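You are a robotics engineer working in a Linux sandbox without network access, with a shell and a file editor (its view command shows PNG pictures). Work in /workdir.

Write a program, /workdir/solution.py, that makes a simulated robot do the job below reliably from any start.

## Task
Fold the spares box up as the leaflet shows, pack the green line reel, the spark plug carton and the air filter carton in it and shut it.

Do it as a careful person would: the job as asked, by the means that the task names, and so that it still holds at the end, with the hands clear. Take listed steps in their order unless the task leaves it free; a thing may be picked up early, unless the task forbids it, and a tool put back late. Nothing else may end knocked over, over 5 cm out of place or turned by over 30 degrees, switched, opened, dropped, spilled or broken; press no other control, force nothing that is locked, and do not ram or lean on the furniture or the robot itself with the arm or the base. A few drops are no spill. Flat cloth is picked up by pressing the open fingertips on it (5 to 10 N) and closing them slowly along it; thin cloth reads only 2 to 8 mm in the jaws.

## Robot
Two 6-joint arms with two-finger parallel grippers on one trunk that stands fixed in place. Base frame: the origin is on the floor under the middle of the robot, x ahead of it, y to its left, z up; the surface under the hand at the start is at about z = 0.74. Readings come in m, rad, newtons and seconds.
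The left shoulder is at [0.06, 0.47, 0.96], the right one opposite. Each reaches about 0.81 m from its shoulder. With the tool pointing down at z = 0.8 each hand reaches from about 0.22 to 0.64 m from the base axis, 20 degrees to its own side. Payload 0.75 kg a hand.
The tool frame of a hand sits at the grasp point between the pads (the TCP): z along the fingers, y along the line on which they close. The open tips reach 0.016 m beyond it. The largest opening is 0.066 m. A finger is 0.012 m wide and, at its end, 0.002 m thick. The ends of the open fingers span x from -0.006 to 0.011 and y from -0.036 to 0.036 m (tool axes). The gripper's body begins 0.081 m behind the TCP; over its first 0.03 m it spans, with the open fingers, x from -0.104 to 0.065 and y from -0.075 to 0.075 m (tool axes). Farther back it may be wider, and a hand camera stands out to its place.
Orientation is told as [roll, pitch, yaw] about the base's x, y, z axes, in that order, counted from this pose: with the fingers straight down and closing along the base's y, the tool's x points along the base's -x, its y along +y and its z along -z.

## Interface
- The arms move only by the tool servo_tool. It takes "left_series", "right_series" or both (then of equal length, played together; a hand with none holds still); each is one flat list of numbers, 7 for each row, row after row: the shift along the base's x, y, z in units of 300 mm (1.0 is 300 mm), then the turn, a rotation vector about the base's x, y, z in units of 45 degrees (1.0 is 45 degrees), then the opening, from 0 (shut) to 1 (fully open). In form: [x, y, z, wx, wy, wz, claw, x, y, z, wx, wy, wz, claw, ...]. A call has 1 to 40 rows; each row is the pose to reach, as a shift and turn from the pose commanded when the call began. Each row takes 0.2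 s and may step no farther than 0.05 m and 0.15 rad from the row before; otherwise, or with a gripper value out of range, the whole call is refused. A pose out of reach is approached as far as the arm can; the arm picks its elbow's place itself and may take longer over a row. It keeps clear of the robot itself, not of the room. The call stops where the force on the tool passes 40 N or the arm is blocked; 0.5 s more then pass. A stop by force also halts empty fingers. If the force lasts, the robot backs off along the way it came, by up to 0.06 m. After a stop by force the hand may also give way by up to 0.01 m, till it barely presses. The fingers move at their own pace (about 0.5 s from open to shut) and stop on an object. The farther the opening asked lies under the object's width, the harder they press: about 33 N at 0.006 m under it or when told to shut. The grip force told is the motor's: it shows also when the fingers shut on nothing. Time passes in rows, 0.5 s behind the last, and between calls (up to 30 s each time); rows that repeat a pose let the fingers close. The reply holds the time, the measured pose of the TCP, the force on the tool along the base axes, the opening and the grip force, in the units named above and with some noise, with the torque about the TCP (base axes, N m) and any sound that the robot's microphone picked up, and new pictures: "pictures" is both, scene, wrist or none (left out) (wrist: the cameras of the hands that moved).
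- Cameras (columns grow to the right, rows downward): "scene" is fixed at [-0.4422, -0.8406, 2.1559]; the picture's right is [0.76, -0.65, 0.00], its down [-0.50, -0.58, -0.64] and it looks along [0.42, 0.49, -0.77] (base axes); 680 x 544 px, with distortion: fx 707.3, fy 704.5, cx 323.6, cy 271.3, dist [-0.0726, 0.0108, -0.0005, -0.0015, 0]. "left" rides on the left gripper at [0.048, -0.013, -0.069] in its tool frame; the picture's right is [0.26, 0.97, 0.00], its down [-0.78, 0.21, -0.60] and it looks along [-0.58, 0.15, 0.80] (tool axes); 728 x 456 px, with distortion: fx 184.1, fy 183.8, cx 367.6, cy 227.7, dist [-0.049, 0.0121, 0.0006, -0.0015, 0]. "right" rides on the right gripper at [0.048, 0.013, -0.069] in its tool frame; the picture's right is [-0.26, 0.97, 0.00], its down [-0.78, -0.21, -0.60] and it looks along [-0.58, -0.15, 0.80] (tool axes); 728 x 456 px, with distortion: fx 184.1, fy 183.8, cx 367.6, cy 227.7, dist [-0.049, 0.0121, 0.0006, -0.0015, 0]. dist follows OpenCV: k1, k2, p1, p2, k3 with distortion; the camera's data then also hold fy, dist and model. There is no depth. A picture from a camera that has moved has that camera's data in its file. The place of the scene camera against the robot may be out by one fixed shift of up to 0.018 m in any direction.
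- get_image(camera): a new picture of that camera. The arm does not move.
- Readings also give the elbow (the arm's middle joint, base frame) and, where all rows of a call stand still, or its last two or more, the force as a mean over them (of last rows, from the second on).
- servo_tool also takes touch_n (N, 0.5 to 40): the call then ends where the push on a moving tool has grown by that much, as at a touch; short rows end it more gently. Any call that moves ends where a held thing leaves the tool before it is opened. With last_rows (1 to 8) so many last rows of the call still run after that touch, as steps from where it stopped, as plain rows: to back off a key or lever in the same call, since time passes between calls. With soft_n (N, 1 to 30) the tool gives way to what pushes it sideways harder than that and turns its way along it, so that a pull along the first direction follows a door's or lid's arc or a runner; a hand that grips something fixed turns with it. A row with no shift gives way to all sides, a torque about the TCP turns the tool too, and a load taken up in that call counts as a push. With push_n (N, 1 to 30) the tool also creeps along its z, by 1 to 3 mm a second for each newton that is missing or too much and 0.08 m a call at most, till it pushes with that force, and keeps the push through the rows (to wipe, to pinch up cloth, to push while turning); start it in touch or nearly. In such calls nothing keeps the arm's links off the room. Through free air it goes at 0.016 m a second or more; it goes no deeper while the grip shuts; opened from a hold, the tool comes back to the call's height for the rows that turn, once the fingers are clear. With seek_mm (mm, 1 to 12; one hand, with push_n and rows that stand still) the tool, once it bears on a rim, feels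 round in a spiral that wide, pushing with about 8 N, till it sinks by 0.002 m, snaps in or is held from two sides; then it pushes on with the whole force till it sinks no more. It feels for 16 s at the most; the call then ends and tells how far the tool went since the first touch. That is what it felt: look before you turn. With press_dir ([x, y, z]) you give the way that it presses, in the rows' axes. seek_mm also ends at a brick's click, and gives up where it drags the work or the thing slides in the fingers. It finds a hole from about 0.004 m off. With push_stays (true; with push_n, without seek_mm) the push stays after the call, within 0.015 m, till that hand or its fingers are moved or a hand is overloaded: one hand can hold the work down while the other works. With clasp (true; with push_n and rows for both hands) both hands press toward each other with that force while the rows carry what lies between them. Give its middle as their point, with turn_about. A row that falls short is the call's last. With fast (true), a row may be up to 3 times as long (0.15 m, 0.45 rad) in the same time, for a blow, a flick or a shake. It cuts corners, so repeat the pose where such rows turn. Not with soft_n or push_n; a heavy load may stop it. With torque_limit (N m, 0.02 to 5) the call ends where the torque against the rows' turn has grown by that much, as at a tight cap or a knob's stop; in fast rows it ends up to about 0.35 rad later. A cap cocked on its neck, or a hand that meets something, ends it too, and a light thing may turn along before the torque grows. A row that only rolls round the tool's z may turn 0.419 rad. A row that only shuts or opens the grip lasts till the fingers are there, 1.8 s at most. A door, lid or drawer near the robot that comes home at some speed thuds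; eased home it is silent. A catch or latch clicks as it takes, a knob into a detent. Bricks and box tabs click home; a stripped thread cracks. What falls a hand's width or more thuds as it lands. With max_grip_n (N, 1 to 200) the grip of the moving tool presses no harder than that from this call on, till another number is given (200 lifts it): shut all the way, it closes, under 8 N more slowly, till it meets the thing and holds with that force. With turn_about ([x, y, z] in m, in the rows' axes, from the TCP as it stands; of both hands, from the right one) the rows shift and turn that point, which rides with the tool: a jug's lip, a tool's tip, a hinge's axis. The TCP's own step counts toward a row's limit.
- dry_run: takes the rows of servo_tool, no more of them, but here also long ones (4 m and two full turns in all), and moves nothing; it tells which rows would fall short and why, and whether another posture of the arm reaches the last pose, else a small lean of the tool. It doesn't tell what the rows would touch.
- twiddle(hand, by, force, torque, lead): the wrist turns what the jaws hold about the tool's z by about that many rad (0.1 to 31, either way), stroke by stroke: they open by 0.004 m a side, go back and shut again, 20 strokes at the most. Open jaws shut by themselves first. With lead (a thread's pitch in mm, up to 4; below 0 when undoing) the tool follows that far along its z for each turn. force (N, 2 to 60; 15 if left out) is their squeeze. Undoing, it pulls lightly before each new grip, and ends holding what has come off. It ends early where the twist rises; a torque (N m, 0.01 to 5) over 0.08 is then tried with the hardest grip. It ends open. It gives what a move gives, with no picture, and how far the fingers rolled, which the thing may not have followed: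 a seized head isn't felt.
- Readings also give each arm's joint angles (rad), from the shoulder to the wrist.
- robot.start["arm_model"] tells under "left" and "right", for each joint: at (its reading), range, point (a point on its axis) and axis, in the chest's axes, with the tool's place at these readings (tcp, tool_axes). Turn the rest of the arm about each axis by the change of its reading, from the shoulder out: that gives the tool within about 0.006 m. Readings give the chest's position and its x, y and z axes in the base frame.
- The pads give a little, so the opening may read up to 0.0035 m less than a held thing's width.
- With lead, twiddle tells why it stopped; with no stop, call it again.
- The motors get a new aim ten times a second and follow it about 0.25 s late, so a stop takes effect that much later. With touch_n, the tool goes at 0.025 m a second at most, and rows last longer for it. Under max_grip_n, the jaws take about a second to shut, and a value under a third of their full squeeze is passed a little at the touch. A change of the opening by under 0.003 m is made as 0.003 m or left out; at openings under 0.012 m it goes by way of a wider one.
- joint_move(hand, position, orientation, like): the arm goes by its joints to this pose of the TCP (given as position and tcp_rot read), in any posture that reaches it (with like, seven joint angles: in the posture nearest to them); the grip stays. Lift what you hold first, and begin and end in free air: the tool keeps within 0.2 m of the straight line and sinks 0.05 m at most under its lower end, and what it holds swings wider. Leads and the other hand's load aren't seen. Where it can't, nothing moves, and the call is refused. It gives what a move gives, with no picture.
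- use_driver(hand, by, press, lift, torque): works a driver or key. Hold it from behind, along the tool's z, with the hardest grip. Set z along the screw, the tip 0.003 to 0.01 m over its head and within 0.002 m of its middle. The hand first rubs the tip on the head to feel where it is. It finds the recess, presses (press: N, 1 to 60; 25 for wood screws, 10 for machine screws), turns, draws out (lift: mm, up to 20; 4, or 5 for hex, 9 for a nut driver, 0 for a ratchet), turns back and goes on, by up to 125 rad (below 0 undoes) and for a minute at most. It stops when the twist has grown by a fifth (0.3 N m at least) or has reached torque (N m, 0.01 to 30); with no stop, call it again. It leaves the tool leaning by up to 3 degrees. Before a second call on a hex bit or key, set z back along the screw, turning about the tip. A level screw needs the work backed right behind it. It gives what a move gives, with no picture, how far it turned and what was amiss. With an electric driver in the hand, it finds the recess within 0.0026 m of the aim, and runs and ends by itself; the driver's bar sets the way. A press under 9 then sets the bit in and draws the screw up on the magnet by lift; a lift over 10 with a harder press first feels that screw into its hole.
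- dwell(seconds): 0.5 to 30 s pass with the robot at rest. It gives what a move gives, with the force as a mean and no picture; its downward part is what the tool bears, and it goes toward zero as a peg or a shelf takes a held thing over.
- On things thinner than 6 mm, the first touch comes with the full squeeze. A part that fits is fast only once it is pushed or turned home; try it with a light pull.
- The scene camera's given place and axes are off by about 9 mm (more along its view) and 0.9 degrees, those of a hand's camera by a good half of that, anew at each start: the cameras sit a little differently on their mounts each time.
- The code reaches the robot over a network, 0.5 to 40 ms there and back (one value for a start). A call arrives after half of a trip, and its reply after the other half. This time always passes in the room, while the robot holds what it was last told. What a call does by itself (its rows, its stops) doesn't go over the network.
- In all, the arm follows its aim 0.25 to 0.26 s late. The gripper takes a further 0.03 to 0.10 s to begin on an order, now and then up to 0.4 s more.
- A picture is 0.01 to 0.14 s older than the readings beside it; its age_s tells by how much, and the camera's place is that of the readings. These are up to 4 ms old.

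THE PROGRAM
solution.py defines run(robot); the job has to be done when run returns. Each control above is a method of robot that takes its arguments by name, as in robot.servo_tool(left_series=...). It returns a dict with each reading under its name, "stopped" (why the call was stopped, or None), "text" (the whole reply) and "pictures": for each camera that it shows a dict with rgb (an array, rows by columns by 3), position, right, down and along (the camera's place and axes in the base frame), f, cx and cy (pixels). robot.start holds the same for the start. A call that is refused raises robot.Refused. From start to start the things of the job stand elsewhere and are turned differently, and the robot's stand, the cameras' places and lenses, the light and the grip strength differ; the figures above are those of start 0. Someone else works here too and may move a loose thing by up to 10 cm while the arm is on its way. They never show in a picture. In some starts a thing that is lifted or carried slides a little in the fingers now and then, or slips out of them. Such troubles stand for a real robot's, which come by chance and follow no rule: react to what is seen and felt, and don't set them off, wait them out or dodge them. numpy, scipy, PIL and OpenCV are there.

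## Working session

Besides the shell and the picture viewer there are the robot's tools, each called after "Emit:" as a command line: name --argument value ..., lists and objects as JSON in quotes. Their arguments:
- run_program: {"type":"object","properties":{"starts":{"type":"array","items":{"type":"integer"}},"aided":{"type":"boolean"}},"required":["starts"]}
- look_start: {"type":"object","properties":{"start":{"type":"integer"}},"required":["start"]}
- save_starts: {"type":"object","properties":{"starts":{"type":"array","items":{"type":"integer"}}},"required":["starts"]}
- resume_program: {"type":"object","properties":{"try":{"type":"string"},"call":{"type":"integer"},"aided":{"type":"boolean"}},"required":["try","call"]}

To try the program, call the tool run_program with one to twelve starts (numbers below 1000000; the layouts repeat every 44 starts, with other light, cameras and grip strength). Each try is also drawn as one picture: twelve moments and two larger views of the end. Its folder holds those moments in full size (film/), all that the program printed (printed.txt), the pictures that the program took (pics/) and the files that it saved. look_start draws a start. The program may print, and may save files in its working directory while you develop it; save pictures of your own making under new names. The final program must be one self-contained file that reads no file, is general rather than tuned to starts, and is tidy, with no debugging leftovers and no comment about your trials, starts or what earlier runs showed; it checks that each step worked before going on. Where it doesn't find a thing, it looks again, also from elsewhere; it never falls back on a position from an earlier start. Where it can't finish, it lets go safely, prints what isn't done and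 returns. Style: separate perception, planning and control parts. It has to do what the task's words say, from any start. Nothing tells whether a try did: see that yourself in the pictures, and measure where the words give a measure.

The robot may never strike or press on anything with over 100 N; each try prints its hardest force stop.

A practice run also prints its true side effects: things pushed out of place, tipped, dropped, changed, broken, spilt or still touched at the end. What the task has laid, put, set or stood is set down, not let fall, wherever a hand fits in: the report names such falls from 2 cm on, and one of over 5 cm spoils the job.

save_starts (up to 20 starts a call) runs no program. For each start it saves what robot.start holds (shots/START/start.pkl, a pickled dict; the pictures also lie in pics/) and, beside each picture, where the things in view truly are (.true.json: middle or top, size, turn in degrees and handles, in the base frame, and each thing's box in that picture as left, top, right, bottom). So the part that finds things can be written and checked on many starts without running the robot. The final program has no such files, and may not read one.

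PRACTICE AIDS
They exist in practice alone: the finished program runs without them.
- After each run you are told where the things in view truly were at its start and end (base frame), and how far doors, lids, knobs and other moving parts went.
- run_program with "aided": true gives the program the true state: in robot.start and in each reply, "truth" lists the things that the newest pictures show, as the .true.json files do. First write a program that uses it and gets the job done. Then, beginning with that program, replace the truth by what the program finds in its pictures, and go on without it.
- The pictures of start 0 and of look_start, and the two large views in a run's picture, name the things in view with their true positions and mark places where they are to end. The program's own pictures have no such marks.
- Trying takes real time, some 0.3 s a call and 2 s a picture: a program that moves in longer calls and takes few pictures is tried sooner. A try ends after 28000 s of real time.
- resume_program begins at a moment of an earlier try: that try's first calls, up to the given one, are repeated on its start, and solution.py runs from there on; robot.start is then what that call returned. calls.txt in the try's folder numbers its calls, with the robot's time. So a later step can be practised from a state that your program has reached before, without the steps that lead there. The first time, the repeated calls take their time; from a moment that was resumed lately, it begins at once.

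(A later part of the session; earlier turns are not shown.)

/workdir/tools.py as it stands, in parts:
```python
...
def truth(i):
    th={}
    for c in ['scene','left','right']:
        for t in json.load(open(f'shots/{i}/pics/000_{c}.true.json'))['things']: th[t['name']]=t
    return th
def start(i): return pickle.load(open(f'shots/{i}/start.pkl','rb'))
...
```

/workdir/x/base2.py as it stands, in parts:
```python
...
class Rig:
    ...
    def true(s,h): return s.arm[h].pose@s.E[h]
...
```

```bash
cd /workdir; cat x/base2.py x/ops2.py; cat x/e14.py x/e16.py; cat src/arm.py
```

```text
import pickle
np.set_printoptions(precision=1,suppress=True,linewidth=200)
def rpy(r=0,p=0,y=0): return Rotation.from_euler('xyz',[r,p,y],degrees=True).as_matrix()@TOOL_DOWN
TIP=vec(.0042,0,.016)
class Rig:
    told={}; say=False; strict=True
    def __init__(s,robot,start=None,run=None):
        s.snaps={}
        s.r=robot; s.last=robot.start; s.n=0; s.log=[]; s.data=[]
        s0=robot.start if start is None else pickle.load(open('/workdir/shots/%d/start.pkl'%start,'rb'))
        s.s0=s0; s.arm={h:Arm(h,s0) for h in('left','right')}
        s.E={h:np.eye(4) for h in s.arm}; s.ang={}; s.mount={}; s.box=None
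        for h,a in s.arm.items():
            v=View(s0['pictures'][h]); s.mount[h],q=fit_mount(v,inverse(a.pose)@v.pose,.066)
            if q<.8: print('mount',h,q)
        s.update()
        if run:
            S=pickle.load(open('/workdir/runs/%s/snaps.pkl'%run,'rb')); t=min(S,key=lambda t:abs(t-robot.start['t'])); print('resumed',t,robot.start['t'])
            s.E,s.box,s.ang,s.tb,arms=pickle.loads(S[t]); s.told=dict(s.ang)
            for h in s.arm: s.arm[h].__dict__.update(arms[h])
            return
        r=robot.start if 'left_position' in robot.start else robot.dwell(seconds=.5)
        for h,a in s.arm.items():
            a.read(r); a.command,a.aim,a.opening=a.pose.copy(),a.q.copy(),min(a.width,.066)
        for h in s.arm:
            s.took(robot.joint_move(hand=h,position=r[h+'_position'],orientation=r[h+'_tcp_rot'],like=r[h+'_joint angles']))
        s.update()
    def __getstate__(s): return {k:v for k,v in s.__dict__.items() if k not in('r','log')}
    def update(s):
        for x in s.last.get('truth') or []:
            if x['name']=='spares box': s.box=frame(rot([0,0,np.radians(x['yaw']-180)]),[*x['centre'][:2],.7414]); s.tb=x
            if 'now' in x:
                n=x['name'][11:]; sg=1 if n.startswith('left') else -1 if n.startswith('right') else 0
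                n={'front wall':'front','wall top':'top','inner wall':'inner','back wall':'back','lid flap':'flap','lid wing':'wing'}.get(n.split(' ',1)[1] if sg else n,n.split(' ',1)[1] if sg else n)
                s.ang[(n,sg) if sg else n]=x['now']
        T={x['name'][11:]:x for x in s.last.get('truth') or []}
        if 'lid' in T and 'back wall' not in T:
            c=apply(inverse(s.box),T['lid']['centre']); s.ang['back']=float(min(range(-5,100),key=lambda b:np.linalg.norm(apply(panel_frames({'back':b,'lid':s.ang['lid']})['lid'],vec(0,-.183,0))-c)))
    def took(s,r):
        s.last=r; s.n+=1
        for a in s.arm.values(): a.read(r)
        if r.get('pictures'): s.log.append((s.n,r)); s.update()
        if 'heard' in r.get('text',''): print('   SOUND',s.n,r.get('heard'))
        return r
    def true(s,h): return s.arm[h].pose@s.E[h]
    def inbox(s,h): return inverse(s.box)@s.true(h)
    def P(s,p,R,w=0,finger=0):
        """pose (world) with finger tip at box point p (mm); R in box axes"""
        R=s.box[:3,:3]@R
        return frame(R,apply(s.box,vec(*p)*MM)-R@(TIP+vec(0,finger*w*MM/2,0))),w*MM
    def go(s,left=None,right=None,step=0.03,turn=0.11,pics='none',free=False,**kw):
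        rows={}; s.snap()
        for h,way in(('left',left),('right',right)):
            if way is None: continue
            a=s.arm[h]; T=a.kin.forward(a.aim); w=a.opening; q=a.aim; Q=[];W=[]
            for T2,w2 in way:
                T2=T if T2 is None else T2@inverse(s.E[h]); w2=w if w2 is None else w2
                d,r=gap(T,T2); n=max(1,int(np.ceil(d/step)),int(np.ceil(r/turn)))
                if r>.8:
                    q0=q; q1=a.kin.posture(T2,q)[0]; n=max(n,int(np.ceil((np.abs(q1-q0)[5]+.5*np.abs(q1-q0)[:5].max())/turn)))
                for i in range(1,n+1):
                    Ti=between(T,T2,i/n)
                    if r>.8: Ti[:3,:3]=a.kin.forward(q0+(q1-q0)*i/n)[:3,:3]
                    q,miss=a.kin.solve(Ti,q)
                    if miss>.005 and i==n: print('   IK miss',h,round(miss,3))
                    Q.append(q); W.append(w+(w2-w)*i/n)
                T,w=T2,w2
            rows[h]=a.rows(Q,W)
        n=max(len(r) for r in rows.values())
        for r in rows.values(): r+= [r[-1]]*(n-len(r))
        S=lambda h,i: arm_spheres(s.arm[h].kin,rows[h][i][2] if h in rows else s.arm[h].q,rows[h][i][1] if h in rows else s.arm[h].width)
        c=min(clearance(S('left',i),S('right',i)) for i in range(n))
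        if c<.012: print('   NEAR',s.n+1,'%.0f'%(c*1000))
        for k in range(0,n,40):
            args={}
            for h,r in rows.items():
                C=s.arm[h].command
                args[h+'_series']=[float(x) for T,w,_,_ in r[k:k+40] for x in(*((T[:3,3]-C[:3,3])/0.3),*(rotvec(T[:3,:3]@C[:3,:3].T)/(np.pi/4)),np.clip(w/FULL_OPENING,0,1))]
            before={h:s.arm[h].q.copy() for h in rows}
            s.took(s.r.servo_tool(pictures=pics if k+40>=n else 'none',**args,**kw))
            st=s.last['stopped']
            for l in s.last['text'].split('\n'):
                if 'out of reach' in l:
                    print('   REACH',s.n,l[l.find(':')+1:][:110])
                    if s.strict: s.save(); raise SystemExit
            for h,r in rows.items():
                a=s.arm[h]; r=r[k:k+40]; C=a.command
                if st:
                    i=min(len(r),int(st.split('row ')[1].split()[0].strip(':,')))-1
                    a.opening,a.heading=r[i][1],r[i][3]; a.aim=a.q.copy()
                    if 'measured one' in st: a.command=a.pose.copy()
                    else:
                        A0=r[i-1][0] if i else C; B=r[i][0]; d=B[:3,3]-A0[:3,3]
                        a.command=between(A0,B,(a.pose[:3,3]-A0[:3,3])@d/max(d@d,1e-9))
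                else:
                    a.command,a.opening,a.aim,a.heading=r[-1]
                    if free: a.learn_sag(before[h])
                    s.data.append((s.n,h,a.command.copy(),a.q.copy(),a.force.copy(),np.array(s.last[h+'_ft_torque']),a.heading.copy(),a.aim.copy()))
            if st:
                if 'as much as was asked' not in st: print('   STOP',s.n,st[:110])
                break
        return s.last
    def settle(s,h,T,w=None,pics='none',n=2):
        a=s.arm[h]; s.go(**{h:[(T,w)]},free=True)
        for i in range(n):
            d,r=gap(s.true(h),T)
            if d<.0008 and r<.008: break
            a.rebase(); s.go(**{h:[(T,w)]},free=True)
    def pic(s,c):
        r=s.r.get_image(camera=c); s.n+=1; s.log.append((s.n,r)); l=s.last; s.last=r; s.update(); s.last=l; return r['pictures'][c]
    def calib(s,h):
        v=View(s.pic(h)); a=s.arm[h]; mount=s.mount[h]
        def E(x): return s.E[h]@frame(rot(x[3:]*.04),x[:3]*.008)
        f=fit_box(v,lambda x:(inverse(a.pose@E(x)@mount)@s.box,s.ang),6)
        if not f or f['support']<25: print('   no calib',s.n); return
        s.E[h]=E(f['x']); s.say and print(s.n,'calib',h,s.E[h][:3,3]*1000,np.degrees(rotvec(s.E[h][:3,:3])),f['support'],'%.2f'%f['rms'])
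    def show(s,h,tag=''):
        a=s.arm[h]; T=s.inbox(h); t=[apply(T,TIP+vec(0,f*a.width/2,0))*1000 for f in(1,-1)]
        print(s.n,tag,h[0],'tips',t[0],t[1] if a.width>.002 else '','err',s.box[:3,:3].T@(a.pose-a.kin.forward(a.aim))[:3,3]*1000,'F',s.box[:3,:3].T@a.force)
    def angles(s,tag=''):
        print('  ',s.n,tag,'box',s.tb['centre'],s.tb['yaw'],s.tb['tilt'],' '.join('%s=%.0f'%(k if isinstance(k,str) else k[0]+'+-'[k[1]<0],v) for k,v in s.ang.items() if abs(v)>1.6 and abs(v-s.told.get(k,0))>.9)); s.told=dict(s.ang)
    def snap(s): s.snaps[s.last.get('t')]=pickle.dumps((s.E,s.box,s.ang,s.tb,{h:{k:v for k,v in a.__dict__.items() if k!='kin'} for h,a in s.arm.items()}))
    def save(s,name=None):
        s.snap(); pickle.dump(s.snaps,open('snaps.pkl','wb'))
        pickle.dump(s.log,open('log.pkl','wb')); pickle.dump(s.data,open('data.pkl','wb'))
def lean(az,th,yaw=0):
    a=np.radians(az); return rot(vec(-np.sin(a),np.cos(a),0)*np.radians(th))@rpy(0,0,yaw)
def tilt(R,d,t): return rot(vec(-d[1],d[0],0)*np.radians(t))@R
def sync(g,h):
    a=g.arm[h]; a.aim=a.q.copy(); C=a.kin.forward(a.q+a.sag+a.SLACK*a.heading)
    g.took(g.r.joint_move(hand=h,position=list(C[:3,3]),orientation=list(Rotation.from_matrix(C[:3,:3]@TOOL_DOWN).as_euler('xyz')),like=g.last[h+'_joint angles'])); a.command=C; a.aim=a.q.copy()
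def release(g,h,dz=.07,w=None):
    a=g.arm[h]; w=a.opening if w is None else w; n=int(np.ceil(dz/.025))
    g.took(g.r.servo_tool(**{h+'_series':[x for i in range(1,n+1) for x in(0,0,dz*i/n/.3,0,0,0,w/.066)]},pictures='none')); q=a.q; a.opening=w
    up=np.linalg.solve(a.kin.jacobian(q)[1],vec(0,0,1,0,0,0)); a.heading=np.sign(up); sync(g,h)
STIFF=vec(90,330,230,50,120,10)
def give(g,h,F):
    a=g.arm[h]; J=a.kin.jacobian(a.q)[1]; Jt=J[:3]+np.cross(J[3:].T,a.pose[:3,:3]@TIP).T
    return Jt@((Jt.T@vec(*F))/STIFF)
def toward(g,h,p,extra=0,yaw=None,least=0,flip=False):
    """box-axes rotation leaning toward the shoulder as much as reach needs"""
    s=vec(.06,.47 if h=='left' else -.47)-apply(g.box,vec(*p,0)*MM)[:2]; r=np.linalg.norm(s)
    az=np.degrees(np.arctan2(*(g.box[:2,:2].T@s)[::-1])); th=max(least,np.degrees(np.arcsin(max(0,r-.585)/.223)))+extra
    return lean(az,th,az-180*(not flip) if yaw is None else yaw)
def anchor(g,h,p,R,w=50,N=22,cal=True,z=1.35,side=(0,0)):
    g.go(**{h:[g.P((*p,80),R,w)]},free=True)
    if cal: g.calib(h)
    g.go(**{h:[g.P((*p,z+10),R,w)]},free=True); g.go(**{h:[g.P((*p,z-2),R,w)]},step=.005); F=g.box[:3,:3]@vec(*side,-N); d=unit(give(g,h,F))
    g.go(**{h:[g.P((*p,z-2),R,w)]*4},push_n=float(min(30,F@d)),push_stays=True,press_dir=list(d)); g.show(h,'anchor')
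def drag(g,target,pl=(0,95),pr=(0,-150)):
    b0=g.box; Rl=toward(g,'left',pl,least=15); Rr=toward(g,'right',pr,least=10,yaw=0); H={'left':(pl,Rl),'right':(pr,Rr)}; off={}
    g.go(**{h:[g.P((*p,70),R,0)] for h,(p,R) in H.items()},free=True)
    for h in H: g.calib(h)
    g.go(**{h:[g.P((*p,10),R,0)] for h,(p,R) in H.items()},free=True)
    def at(h,b):
        p,R=H[h]; T=g.P((*p,1.35),R,0)[0]; T[:3,3]+=apply(b,vec(*p,0)*MM)-apply(g.box,vec(*p,0)*MM)+give(g,h,(0,0,-9)); return T,0
    g.go(**{h:[at(h,b0)] for h in H},step=.005); [g.show(h) for h in H]
    g.go(**{h:[at(h,between(b0,target,s)) for s in np.linspace(0,1,9)[1:]] for h in H},pics='wrist'); aim=target
    for i in range(3):
        d,r=gap(g.box,target); g.angles()
        if d<.005 and r<.03: break
        aim=target@inverse(g.box)@aim; g.go(**{h:[at(h,aim)] for h in H},pics='wrist',step=.008)
    for h in H: release(g,h)

def fold(g,h,name,hinge,d,L,R0,R1=None,shift=(0,0),F=13,peaks=(175,),w=66,w1=30,tries=4,hold=0,lift_only=False):
    hinge,d,shift=vec(*hinge),vec(*d),vec(*shift); f=-1 if (R0[:2,1]@d)>0 else 1; R1=R0 if R1 is None else R1; r=L-9
    def P(x,z,F=0,N=0,s=0):
        T,ww=g.P((*(hinge+shift*s-d*x),z),between(frame(R0),frame(R1),s)[:3,:3],w+(w1-w)*s,f); T[:3,3]+=give(g,h,g.box[:3,:3]@vec(*d*F,-N)); return T,ww
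    g.go(**{h:[P(L,60)]},free=True)
    for k in range(tries):
        g.calib(h); a0=np.radians(max(0,g.ang[name])); c,z0=L*np.cos(a0)+1.35*np.sin(a0),L*np.sin(a0); print('   before %.0f'%g.ang[name])
        g.settle(h,*P(c+5,8+z0))
        if z0>6:
            if lift_only: return
            break
        g.go(**{h:[P(c+4,-4.5)]},step=.004); zt=max(-4.,apply(g.inbox(h),TIP+vec(0,f*w*MM/2,0))[2]*1000); Fk=F+3*k
        g.go(**{h:[P(c-2,zt-1,3)]*3+[P(c-4,zt,Fk,4)]*3},step=.008); x=(apply(g.inbox(h),TIP+vec(0,f*w*MM/2,0))[:2]*1000-hinge)@-d; print('   zt %.1f x-c %.1f'%(zt,x-c),g.arm[h].force)
        g.go(**{h:[P(L*np.cos(a)-4,L*np.sin(a)-z0+zt,Fk) for a in np.arange(a0+.07,.95,.07)]},step=.008)
        g.go(**{h:[P(L+4,L*.75+3),P(L+4,55)]},step=.015,free=False)
    else: g.save(); raise SystemExit
    low=max(z0-12,0); way=[P(c+5,low),P(c,low,2)]
    way+=[P(L*np.cos(a),min(r,L*np.sin(a)-z0+low),5) for a in np.arange(a0,1.5,.14)]+[P(1.35,r,4)]
    g.go(**{h:way},step=.008); last=90
    for peak in peaks:
        g.go(**{h:[P(r*np.cos(a)+1.35*np.sin(a),r*np.sin(a)-1.35*np.cos(a),5*np.sin(a),-6*np.cos(a),min(1,(np.degrees(a)-90)/40)) for a in np.radians(np.arange(peak,last,-10)[::-1])]},step=.008,pics='wrist'); g.show(h,'p%d'%peak); g.angles(); last=peak
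    for k in range(int(np.ceil(hold/30))): g.r.dwell(seconds=min(30,hold))
    g.go(**{h:[P(-r*.8,r*.6,s=1),P(-r*.4,r,s=1),P(-r*.2,L+10,s=1),P(-r*.2,80,s=1)]},pics='wrist'); g.angles('set')

def stance(g,h,p,least=15,t=0,d=(1,0),yaw=None):
    """closing along box x, leaning to own side as much as reach needs"""
    sg=1 if h=='left' else -1
    for th in range(least,50,2):
        R=tilt(tilt(rpy(0,0,90*sg if yaw is None else yaw),(0,sg),th),d,t); w=apply(g.box,vec(*p,0)*MM-R[:,2]*.223)
        if np.hypot(w[0]-.06,w[1]-.47*sg)<.585: break
    return R
def item(g,name):
    return [x for n,r in [(0,g.s0)]+[(0,g.r.start)]+g.log for x in r.get('truth') or [] if x['name']==name][-1]
def W(p,R,w): return frame(R,vec(*p)-R@TIP),w*MM
def carry(g,name,to,yaw_to,z_to=.74,lean_to=0,over=.05):
    h='left'; t=item(g,name); x,y,_=t['centre']; size=t['size'][1]*1000; yaw=-90 if 'reel' in name else (t['yaw']+170)%180-170
    R=rpy(0,0,yaw); g.go(left=[W((x,y,.83),R,66)],free=True); g.calib(h); t=item(g,name); x,y,_=t['centre']
    g.settle(h,*W((x,y,.775),R,66)); g.go(left=[W((x,y,.747),R,66)],step=.008)
    g.arm[h].opening=0; g.go(left=[(None,0)]*6,max_grip_n=7); w=g.arm[h].width*1000; z=apply(g.true(h),TIP)[2]-.74
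    R2=tilt(rpy(0,0,yaw_to),(0,1),lean_to)
    g.go(left=[W((x,y,.74+z+over),R,0),W((*to,.74+z+over),R2,0)],free=True); g.settle(h,*W((*to,z_to+z+.012),R2,0)); g.go(left=[W((*to,z_to+z-.002),R2,0)],step=.005)
    g.arm[h].opening=(w+14)*MM; g.go(left=[(None,min(.066,(w+14)*MM))]*3+[W((*to,.83),R2,min(66,w+14))],max_grip_n=200,pics='wrist'); t=item(g,name); print('  ',name,'w %.1f z %.1f'%(w,z*1000),t['centre'],t['yaw'],t['tilt'])
def away(g,h): 
    sg=1 if h=='left' else -1; g.go(**{h:[W((.36,.17*sg,.85),tilt(rpy(0,0,90*sg),(0,sg),15),66)]})
def job(g,name,hinge,d,L,spot,peak,shift=(0,0),t=-12,least=8,h='right',R=None,**kw):
    o='left' if h=='right' else 'right'; d=vec(*d); e=vec(*hinge)-d*L
    R=stance(g,h,e+d*33,least,t,d) if R is None else R
    away(g,o); g.go(**{h:[g.P((*(e+d*20),85),R,66)]},free=True)
    anchor(g,o,spot,stance(g,o,spot,18),w=60,N=26,side=-5*d)
    fold(g,h,name,hinge,d,L,R,shift=shift,peaks=(peak,),hold=5,**kw); release(g,o)
def trial(g,h,name,hinge,d,L,R0,F,N=3,stages=(10,20,35),w=66):
    hinge,d=vec(*hinge),vec(*d); f=-1 if (R0[:2,1]@d)>0 else 1
    def P(x,z,F=0,N=0):
        T,ww=g.P((*(hinge-d*x),z),R0,w,f); T[:3,3]+=give(g,h,g.box[:3,:3]@vec(*d*F,-N)); return T,ww
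    def look(tag):
        b=g.box; E=g.E[h]; g.calib(h); g.show(h,'%s a=%.1f lid %.1f'%(tag,g.ang[name],g.ang['lid'])); g.E[h]=E; g.box=b
    g.go(**{h:[P(L,60)]},free=True); g.calib(h); a0=np.radians(max(0,g.ang[name])); c,z0=L*np.cos(a0)+1.35*np.sin(a0),L*np.sin(a0)
    g.settle(h,*P(c+4,8+z0)); g.go(**{h:[P(c+4,-1.3,0,N)]},step=.004); look('down'); print(give(g,h,vec(*d*F,0))*1000,give(g,h,(0,0,-N))*1000)
    g.go(**{h:[P(c,-1.3,2,N)]},step=.008); look('touch'); g.go(**{h:[P(c,-1.3,F,N)]},step=.008); look('in'); last=np.degrees(a0)
    for top in stages:
        if top<last+2: continue
        g.go(**{h:[P(L*np.cos(a),L*np.sin(a)-z0-1.3,F) for a in np.radians(np.arange(top,last,-4)[::-1])]}); last=top; look('a%d'%top)
        if g.ang[name]<top-14: break
    g.go(**{h:[P(L+8,L*np.sin(np.radians(last))+5)]},step=.015); g.go(**{h:[P(L+8,60)]},pics='wrist'); g.angles('set')


def ear(g,h,end,s,peaks,r=33,hold=4,high=25,side=84):
    """end=+1 front, -1 back"""
    name=('front ear' if end>0 else 'back ear',s); a=g.arm[h]; turn=s*end; az=-50 if h=='left' else 50
    yaw=min((-270,-90,90,270),key=lambda y:abs(y+turn*75-az)); R0=rot(vec(0,s*np.pi/2,0))@rpy(0,0,yaw)
    def P(e,w=0,up=0,side=side):
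        F=panel_frames({('side',s):side,name:e})[name]; p=apply(F,vec(s*(81.5+high),end*(68.3+r),0)*MM)*1000
        for b in sorted(range(-30,31,1),key=abs):
            T,ww=g.P(p+UP*up,F[:3,:3]@R0@rot(vec(0,np.radians(b),0)),w); c=T[:3,3]-.207*T[:3,2]
            if np.hypot(c[0]-.06,c[1]-(.47 if h=='left' else -.47))<.57: break
        return T,ww
    g.go(**{h:[P(0,40,55)]},free=True); g.calib(h); e0=g.ang[name]; g.settle(h,*P(e0,30,0,g.ang['side',s])); a.opening=0
    g.go(**{h:[(None,0)]*3},max_grip_n=200); last=e0
    for peak in peaks:
        b=g.box; g.go(**{h:[P(e) for e in np.arange(peak,last,-7)[::-1]]},turn=.14,pics='wrist'); g.show(h); g.angles('e%d w %.1f'%(peak,a.width*1000)); last=peak
    g.r.dwell(seconds=hold); g.go(**{h:[P(e) for e in np.arange(peak,85,-7)]+[P(85,25)]*3+[P(85,25,55)]},turn=.14,pics='wrist'); g.angles('set')

def lift_front(g,h,F=13,top=1.15):
    d=vec(0,-1); R=tilt(rpy(0,0,0),d,-12); f=-1 if (R[:2,1]@d)>0 else 1; w=66
    def P(v,z,F=0,N=0):
        T,ww=g.P((0,v,z),R,w,f); T[:3,3]+=give(g,h,g.box[:3,:3]@vec(*d*F,-N)); return T,ww
    g.go(**{h:[P(165,60)]},free=True); L=45
    for k in range(4):
        g.calib(h); _,c,z0=apply(panel_frames(g.ang)['inner'],vec(0,.165,0))*1000; a0=np.arcsin(np.clip(z0/L,0,1)); g.angles('edge %.1f %.1f'%(c,z0))
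        if z0>7: return c,z0
        g.settle(h,*P(c+5,8+z0))
        g.go(**{h:[P(c+4,-4.5)]},step=.004); zt=max(-4.,apply(g.inbox(h),TIP+vec(0,f*w*MM/2,0))[2]*1000); Fk=F+3*k
        g.go(**{h:[P(c-2,zt-1,3)]*3+[P(c-4,zt,Fk,4)]*3},step=.008); g.show(h,'pre')
        g.go(**{h:[P(120+L*np.cos(a)-4,L*np.sin(a)-z0+zt,Fk) for a in np.arange(a0+.07,top,.07)]},step=.008,pics='wrist'); g.angles('top')
        g.go(**{h:[P(169,L*.85+3),P(169,60)]},step=.015)
    g.save(); raise SystemExit
def roll(g,h,c,z0):
    def P(v,z,lean,w=0): return g.P((0,v,z),tilt(rpy(0,0,0),(0,1),lean),w,-1)
    g.go(**{h:[P(c+10,50,30)]},free=True); low=max(0,z0-12); g.settle(h,*P(c+6,low+1,30))
    way=[P(c-8,low+1,30)]+[P(71.6+r*np.cos(a),r*np.sin(a),30-12*a/1.57) for a,r in zip(np.linspace(.15,1.57,10),np.linspace(78,72,10))]
    g.go(**{h:way},step=.01,pics='wrist'); g.show(h); g.angles('up')
    def Q(phi,r,lean,out):
        v,z=68+r*np.cos(np.radians(phi)),45+r*np.sin(np.radians(phi)); return P(v,z,lean,max(0,(out-v)/np.cos(np.radians(lean))))
    for way in([Q(100,28,18,0),Q(115,30,18,70),Q(130,31,18,78),Q(145,32,18,82)],[Q(160,33,18,83),Q(175,33,17,83),Q(190,33,15,81)],[Q(205,33,12,79),Q(220,33,8,77),Q(235,33,4,76)],[Q(248,33,0,75),Q(256,33,0,74)]):
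        g.go(**{h:way},step=.006,pics='wrist'); g.show(h); g.angles()
    g.arm[h].opening=0; g.go(**{h:[(None,0)]*6},max_grip_n=20,pics='wrist'); g.show(h); g.angles('squeezed')
    g.go(**{h:[(None,.03)]*3+[g.P((0,68,80),rpy(0,0,0),30)]},max_grip_n=200,pics='wrist'); g.angles('set')


def roll2(g,h,first,u=40,lx=15):
    def R(lean): return tilt(tilt(rpy(0,0,0),(1,0),lx),(0,1),lean)
    def P(v,z,lean,out=0,F=0):
        T,w=g.P((u,v,z),R(lean),np.clip((out-v)/np.cos(np.radians(lean)),0,64),-1); T[:3,3]+=give(g,h,(0,0,-F)); return T,w
    if not first: g.go(**{h:[P(105,85,30,150)]},free=True); g.calib(h)
    g.go(**{h:[P(92,58,30,140),P(68,60,30,120),P(57,58,30,109),P(48,55,30,82),P(43,48,30,77),P(41,40,30,75,2),P(44,32,28,74,3),P(51,25,25,74,4)]},step=.006,pics='wrist'); g.show(h); g.angles()
    def O(lean,F,z=16,w=9):
        T,w=g.P((u,73,z),R(lean),w,1); T[:3,3]+=give(g,h,(0,0,-F)); return T,0
    g.arm[h].opening=0
    g.go(**{h:[O(25,5,w=18)]*2+[O(15,8,w=13),O(5,10),O(0,8)]},pics='wrist',turn=.05); g.show(h); g.angles('w %.1f'%(g.arm[h].width*1000))
def ridge(g,h,u=-55,Fs=(10,18,26,32,38)):
    R=tilt(stance(g,h,(u,66),15),(-1,0),8)
    g.go(**{h:[g.P((u,60,85),R,50)]},free=True); g.calib(h); g.settle(h,*g.P((u,66,55),R,0))
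    for F in Fs:
        T,w=g.P((u,66,47),R,0); T[:3,3]+=give(g,h,g.box[:3,:3]@vec(0,-.1*F,-F)); g.go(**{h:[(T,w)]*4},step=.006,pics='wrist'); g.show(h); g.angles('F%d'%F)
        if g.last['stopped']: break
def ridge_anchor(g,h='left',side=-6,N=18):
    R=tilt(rpy(0,0,90),(0,1),38); anchor(g,h,(0,68),R,w=50,N=N,z=48,side=(0,side))
def lid_flick(g,h='right',F=8,top=55):
    d=vec(0,1); R=tilt(rpy(0,0,0),d,-20); f=-1 if (R[:2,1]@d)>0 else 1; w=66; L=134.3
    def P(x,z,F=0,N=0):
        T,ww=g.P((0,-116.5-x,z),R,w,f); T[:3,3]+=give(g,h,g.box[:3,:3]@vec(*d*F,-N)); return T,ww
    g.go(**{h:[P(L+5,65)]},free=True); g.calib(h); g.settle(h,*P(L+6,8))
    g.go(**{h:[P(L+5,-4.5)]},step=.004); zt=max(-4.,apply(g.inbox(h),TIP+vec(0,f*w*MM/2,0))[2]*1000)
    g.go(**{h:[P(L-2,zt-1,3)]*3+[P(L-4,zt,F,4)]*3},step=.008); g.show(h,'pre')
    g.go(**{h:[P(L*np.cos(a)-4,L*np.sin(a)+zt,F*(1-.5*a)) for a in np.radians(np.arange(4,top+1,4))]},step=.012,pics='wrist'); g.angles('top'); g.r.dwell(seconds=2)
    g.go(**{h:[P(L*np.cos(a)+3,L*np.sin(a)-4) for a in np.radians([top-10,top-20,top-30])]+[P(L+10,50),P(L+25,90)]},step=.02,pics='wrist'); g.angles('set')
def lid_point(g,back,lid,s,lean,off=0,F=(0,0),h='right'):
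    p=apply(panel_frames({'back':back,'lid':lid})['lid'],vec(0,-116.5-s,-1.35-off)*MM)*1000
    T,w=g.P(p,tilt(rpy(0,0,0),(0,-1),lean),0); T[:3,3]+=give(g,h,g.box[:3,:3]@vec(0,F[0],-F[1])); return T,w
def lid_sweep(g,h='right'):
    b,l=g.ang['back'],g.ang['lid']; P=lambda *a,**k: lid_point(g,*a,**k)
    g.go(**{h:[P(b,l,160,35,-20),P(b,l,155,35,20)]},free=True); g.calib(h); way=[P(b,l,122,35,18)]
    for k in np.linspace(0,1,8)[1:]: way.append(P(b+(50-b)*k,l+(40-l)*k,122-8*k,35-5*k,max(0,18-30*k)))
    g.go(**{h:way},step=.015,pics='wrist'); g.show(h); g.angles()
    for b,l,s,lean in((70,43,110,25),(85,48,108,20),(90,60,108,18)):
        g.go(**{h:[P(b,l,s,lean,F=(1,1))]},step=.012,pics='wrist'); g.show(h); g.angles()
def back_up(g,h='right'):
    P=lambda *a,**k: lid_point(g,*a,**k)
    def B(b,r,lean,F=0,Fr=0):
        a=np.radians(b); T,w=g.P(apply(panel_frames({'back':b})['back'],vec(0,-71.6-r,-2.5)*MM)*1000,tilt(rpy(0,0,0),(0,-1),lean),0)
        T[:3,3]+=give(g,h,g.box[:3,:3]@vec(0,F*np.sin(a)+Fr*np.cos(a),F*np.cos(a)-Fr*np.sin(a))); return T,w
    b,l=g.ang['back'],g.ang['lid']; g.go(**{h:[P(b,l,160,35,-20),P(b,l,155,45,20)]},free=True)
    g.go(right=[P(0,22,120,45,14),P(0,35,115,45,6),P(0,50,110,45),P(8,58,100,48)],step=.015,pics='wrist'); g.show(h); g.angles()
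    g.go(right=[P(12,63,60,48),P(12,66,25,48)],step=.012,pics='wrist'); g.show(h); g.angles()
    g.go(right=[P(14,66,3,48),B(14,43,48,0,3)],step=.006,pics='wrist'); g.show(h); g.angles()
    for bs in((22,30,38,46),(54,62,70),(78,86,92)):
        g.go(right=[B(b,41,48-max(0,b-40)*.25,1+b/20,4*(1-b/90)) for b in bs],step=.008,pics='wrist'); g.show(h); g.angles()
    g.r.dwell(seconds=4); g.go(right=[B(b,38,40) for b in(80,65,50,40)]+[(g.P((0,-140,45),tilt(rpy(0,0,0),(0,-1),40),0))],step=.012,pics='wrist'); g.angles('set')

def lid_up(g,h='right'):
    P=lambda *a,**k: lid_point(g,*a,**k); fl=g.ang['flap']
    def Q(l,off=0,F=0,d=8,lean=42):
        M=panel_frames({'lid':l,'flap':fl})['flap']; T,w=g.P(apply(M,vec(0,-249.5-d,-1.35-off)*MM)*1000,tilt(rpy(0,0,0),(0,-1),lean),0)
        T[:3,3]+=give(g,h,g.box[:3,:3]@M[:3,2]*F); return T,w
    def B(b,r,lean,F=0,Fr=0):
        a=np.radians(b); T,w=g.P(apply(panel_frames({'back':b})['back'],vec(0,-71.6-r,-2.5)*MM)*1000,tilt(rpy(0,0,0),(0,-1),lean),0)
        T[:3,3]+=give(g,h,g.box[:3,:3]@vec(0,F*np.sin(a)+Fr*np.cos(a),F*np.cos(a)-Fr*np.sin(a))); return T,w
    R=tilt(rpy(0,0,0),(0,-1),42); g.go(right=[g.P((0,-275,70),R,30)],free=True); g.calib(h); g.settle(h,*g.P((0,-275,7),R,0))
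    g.go(right=[Q(0),Q(0,F=3)]+[Q(l,F=3) for l in range(4,25,5)],step=.008,pics='wrist'); g.show(h); g.angles()
    g.go(right=[Q(l,F=2,lean=45) for l in range(29,50,5)]+[P(0,50,125,45),P(8,58,100,48)],step=.012,pics='wrist'); g.show(h); g.angles()
    g.go(right=[P(12,63,60,48),P(12,66,25,48)],step=.012)
    g.go(right=[P(14,66,3,48),B(14,43,48,0,3)],step=.006,pics='wrist'); g.show(h); g.angles()
    g.go(right=[B(b,41,48-max(0,b-40)*.25,1+b/20,4*(1-b/90)) for b in(22,30,38,46,54,62,70,78,86,92)],step=.008,pics='wrist'); g.show(h); g.angles()
    g.r.dwell(seconds=4); g.go(right=[B(b,38,40) for b in(80,65,50,40)]+[(g.P((0,-140,45),tilt(rpy(0,0,0),(0,-1),40),0))],step=.012,pics='wrist'); g.angles('set')
def lid_grip(g,h='right',top=58):
    fl=g.ang['flap']
    def Q(l,w=0,d=14,rel=0,fl=fl):
        M=panel_frames({'lid':l,'flap':fl})['flap']; return g.P(apply(M,vec(0,-249.5-d,0)*MM)*1000,tilt(rpy(0,0,0),(0,1),l+fl-90),w)
    g.go(right=[Q(0,40,85)],free=True); g.calib(h); g.settle(h,*Q(0,22)); g.arm[h].opening=0; g.go(right=[(None,0)]*3,max_grip_n=200)
    g.go(right=[Q(l,fl=fl-l*.25) for l in np.linspace(0,top,13)[1:]],step=.015,pics='wrist'); g.show(h); g.angles('top'); g.r.dwell(seconds=2)
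    g.go(right=[Q(l) for l in(48,38,28)]+[Q(28,24)]*2+[Q(28,24,60)],step=.02,pics='wrist'); g.angles('set')
def run(robot):
    g=Rig(robot,8)
    g.go(left=[W((.42,.1,.86),rpy(0,0,-90),66)],pics='wrist'); g.calib('left'); carry(g,'air filter carton',(.42,.29),-90)
    drag(g,frame(np.eye(3),(.38,.0,.7414)))
    job(g,('wing',1),(77,-175),(-1,0),38,(-30,-145),175,shift=(0,-35))
    job(g,('wing',-1),(-77,-175),(1,0),38,(10,-145),175,shift=(0,-35),t=-8)
    job(g,'flap',(0,-249.5),(0,1),36.8,(0,-135),180,R=tilt(rpy(0,0,0),(0,1),-20))
    job(g,('side',1),(81.5,-50),(-1,0),45.5,(-50,-25),152,shift=(0,-5),least=12)
    job(g,('side',-1),(-81.5,-10),(1,0),45.5,(30,15),152,shift=(0,-45),t=-8,least=15)
    g.pic('scene'); g.save()
def run(robot):
    g=Rig(robot,8); g.pic('left'); release(g,'right'); g.told=dict(g.ang); h='left'
    anchor(g,'right',(0,-50),stance(g,'right',(0,-50),28),w=60,N=20,side=(0,0))
    roll2(g,'left',False); g.go(left=[(None,0)]*2,max_grip_n=10); release(g,'right',.09)
    ridge(g,'right'); release(g,'right',.04); g.pic('left'); g.angles('off')
    g.go(left=[(None,.03)]*3,max_grip_n=200); release(g,'left'); g.pic('left'); g.angles('set')
    g.save()


TOOL_DOWN = np.diag([-1., 1., -1.])
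FULL_OPENING = 0.066


def between(a, b, share):
    turn = rotvec(b[:3, :3] @ a[:3, :3].T)
    return frame(rot(turn * share) @ a[:3, :3], a[:3, 3] + (b[:3, 3] - a[:3, 3]) * share)


def gap(a, b):
    return np.linalg.norm(b[:3, 3] - a[:3, 3]), np.linalg.norm(rotvec(b[:3, :3] @ a[:3, :3].T))


class Arm:
    """Turns wanted poses into commands that make up for the joints' friction and sag."""

    SLACK = vec(5, 10.5, 8, 3.3, 2.6, 6.3) * 1e-3

    def __init__(self, name, start):
        self.name = name
        chest = frame(np.array(start['chest axes'], float).T, start['chest position'])
        self.kin = Kinematics(start['arm_model'][name], chest)
        self.read(start)
        self.command, self.aim = self.pose.copy(), self.q.copy()
        self.heading, self.sag = np.zeros(6), vec(0, -10, -4, 0, 0, 0) * 1e-3
        self.opening = min(self.width, FULL_OPENING)

    def read(self, reply):
        turn = Rotation.from_euler('xyz', reply[self.name + '_tcp_rot']).as_matrix()
        self.pose = frame(turn @ TOOL_DOWN, reply[self.name + '_position'])
        self.q = self.kin.solve(self.pose, np.array(reply[self.name + '_joint angles'])[self.kin.USED])[0]
        self.width = reply[self.name + '_width']
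        self.force = np.array(reply[self.name + '_contact_force'])

    def rows(self, joints, openings):
        """For each wanted posture: the pose to command, the opening, the posture and the joints' headings."""
        out, last, heading = [], self.aim, self.heading
        for q, opening in zip(joints, openings):
            heading = np.clip(heading + (q - last) / 1.5e-3, -1, 1)
            out.append((self.kin.forward(q + self.sag + self.SLACK * heading), opening, q, heading))
            last = q
        return out

    def learn_sag(self, before):
        """After a move through free air: joints that slid, or stuck short of their aim, tell their sag."""
        error = self.q - self.aim
        telling = ((self.q - before) * self.heading > 1.5e-3) | (error * self.heading < 0)
        self.sag -= 0.5 * telling * (np.abs(self.heading) > 0.9) * np.clip(error, -0.02, 0.02)

    def rebase(self):
        """The next rows start from where the joints are, with no direction of travel."""
        self.aim, self.heading = self.q.copy(), np.zeros(6)
```

```bash
cd /workdir; python3 -c "
import json
for t in json.load(open('shots/8/pics/000_scene.true.json'))['things']: print(t)
"; ls runs | tail -5; ls runs/064_start8; head -5 runs/064_start8/calls.txt
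```

```text
{'name': 'spares box', 'centre': [0.425, -0.163, 0.741], 'size': [0.163, 0.143, 0.003], 'yaw': -169.0, 'tilt': 0, 'foot_top_z': [0.74, 0.743], 'box': [267, 287, 401, 373]}
{'name': 'green line reel', 'centre': [0.348, 0.196, 0.749], 'size': [0.048, 0.048, 0.018], 'yaw': -109.0, 'tilt': 0, 'foot_top_z': [0.74, 0.758], 'box': [247, 198, 272, 218]}
{'name': 'spares box inside', 'top': [0.425, -0.165, 0.743], 'size': [0.136, 0.106], 'yaw': -169.0}
{'name': 'spark plug carton', 'centre': [0.446, 0.175, 0.749], 'size': [0.066, 0.019, 0.019], 'yaw': -116.0, 'tilt': 0, 'foot_top_z': [0.74, 0.759], 'box': [301, 196, 320, 222]}
{'name': 'air filter carton', 'centre': [0.539, 0.202, 0.748], 'size': [0.05, 0.038, 0.017], 'yaw': -74.0, 'tilt': 0, 'foot_top_z': [0.74, 0.757], 'box': [340, 188, 367, 210]}
{'name': 'spares box inner wall', 'centre': [0.397, -0.02, 0.741], 'handles': [[0.394, -0.007, 0.741]], 'moves': 'turns', 'axis': [0.98, 0.19, 0.0], 'pivot': [0.401, -0.042, 0.741], 'now': 0.0, 'shut_open': [90.0, 0.0], 'box': [254, 257, 348, 290]}
{'name': 'spares box right side', 'centre': [0.323, -0.183, 0.741], 'moves': 'turns', 'axis': [-0.19, 0.98, 0.0], 'pivot': [0.345, -0.179, 0.741], 'now': 0.0, 'shut_open': [90.0, 0.0], 'box': [240, 311, 296, 380]}
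{'name': 'spares box right front ear', 'centre': [0.304, -0.088, 0.741], 'handles': [[0.304, -0.066, 0.741]], 'moves': 'turns', 'axis': [0.98, 0.19, 0.0], 'pivot': [0.309, -0.116, 0.741], 'now': -0.0, 'shut_open': [90.0, 0.0], 'box': [235, 290, 266, 317]}
{'name': 'spares box wall top', 'centre': [0.402, -0.045, 0.741], 'moves': 'turns', 'axis': [0.98, 0.19, 0.0], 'pivot': [0.403, -0.049, 0.741], 'now': -0.0, 'shut_open': [90.0, 0.0], 'box': [260, 270, 349, 292]}
{'name': 'spares box front wall', 'centre': [0.407, -0.071, 0.741], 'moves': 'turns', 'axis': [0.98, 0.19, 0.0], 'pivot': [0.411, -0.093, 0.741], 'now': -0.0, 'shut_open': [90.0, 0.0], 'box': [259, 271, 362, 310]}
{'name': 'spares box right back ear', 'centre': [0.341, -0.275, 0.741], 'handles': [[0.349, -0.293, 0.741]], 'moves': 'turns', 'axis': [-0.98, -0.19, 0.0], 'pivot': [0.335, -0.25, 0.741], 'now': 0.0, 'shut_open': [90.0, 0.0], 'box': [267, 371, 307, 405]}
{'name': 'spares box left front ear', 'centre': [0.509, -0.048, 0.741], 'handles': [[0.495, -0.028, 0.741]], 'moves': 'turns', 'axis': [0.98, 0.19, 0.0], 'pivot': [0.515, -0.076, 0.741], 'now': -0.0, 'shut_open': [90.0, 0.0], 'box': [350, 264, 386, 288]}
{'name': 'spares box back wall', 'centre': [0.443, -0.256, 0.741], 'moves': 'turns', 'axis': [-0.98, -0.19, 0.0], 'pivot': [0.439, -0.234, 0.741], 'now': -0.0, 'shut_open': [90.0, 0.0], 'box': [297, 343, 416, 396]}
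{'name': 'spares box left side', 'centre': [0.527, -0.143, 0.741], 'moves': 'turns', 'axis': [0.19, -0.98, 0.0], 'pivot': [0.505, -0.148, 0.741], 'now': 0.0, 'shut_open': [90.0, 0.0], 'box': [363, 282, 427, 343]}
{'name': 'spares box right lid wing', 'centre': [0.369, -0.364, 0.741], 'handles': [[0.359, -0.376, 0.741]], 'moves': 'turns', 'axis': [-0.19, 0.98, 0.0], 'pivot': [0.385, -0.358, 0.741], 'now': 0.0, 'shut_open': [90.0, 0.0], 'box': [297, 397, 347, 470]}
{'name': 'spares box left back ear', 'centre': [0.545, -0.235, 0.741], 'handles': [[0.54, -0.256, 0.741]], 'moves': 'turns', 'axis': [-0.98, -0.19, 0.0], 'pivot': [0.541, -0.21, 0.741], 'now': 0.0, 'shut_open': [90.0, 0.0], 'box': [402, 335, 437, 365]}
060_start8
061_start8
062_start8
063_start8
064_start8
calls.txt
data.pkl
film
film.png
log.pkl
pics
printed.txt
snaps.pkl
solution.py
1 0.8 s joint_move
2 1.5 s joint_move
3 5.0 s servo_tool
4 5.0 s get_image
5 6.0 s servo_tool
```

```bash
cd /workdir; mkdir -p dev; python3 - <<'E'
import tools,json
T=tools.truth(8)
for n,t in T.items():
    if 'spares box' not in n: print({k:v for k,v in t.items() if k!='box'})
print([n for n in T if 'spares box' in n])
s=tools.start(8); print(s.keys())
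E
ls /tmp/map*.pkl | wc -l
```

```text
{'name': 'green line reel', 'centre': [0.348, 0.196, 0.749], 'size': [0.048, 0.048, 0.018], 'yaw': -109.0, 'tilt': 0, 'foot_top_z': [0.74, 0.758]}
{'name': 'spark plug carton', 'centre': [0.446, 0.175, 0.749], 'size': [0.066, 0.019, 0.019], 'yaw': -116.0, 'tilt': 0, 'foot_top_z': [0.74, 0.759]}
{'name': 'air filter carton', 'centre': [0.539, 0.202, 0.748], 'size': [0.05, 0.038, 0.017], 'yaw': -74.0, 'tilt': 0, 'foot_top_z': [0.74, 0.757]}
['spares box', 'spares box inside', 'spares box inner wall', 'spares box right side', 'spares box right front ear', 'spares box wall top', 'spares box front wall', 'spares box right back ear', 'spares box left front ear', 'spares box back wall', 'spares box left side', 'spares box right lid wing', 'spares box left back ear']
dict_keys(['stopped', 'text', 't', 'left_position', 'left_tcp_rot', 'left_contact_force', 'left_ft_torque', 'left_width', 'left_grasp_force', 'left_joint angles', 'left_elbow', 'right_position', 'right_tcp_rot', 'right_contact_force', 'right_ft_torque', 'right_width', 'right_grasp_force', 'right_joint angles', 'right_elbow', 'chest position', 'chest axes', 'pictures', 'arm_model'])
44
```

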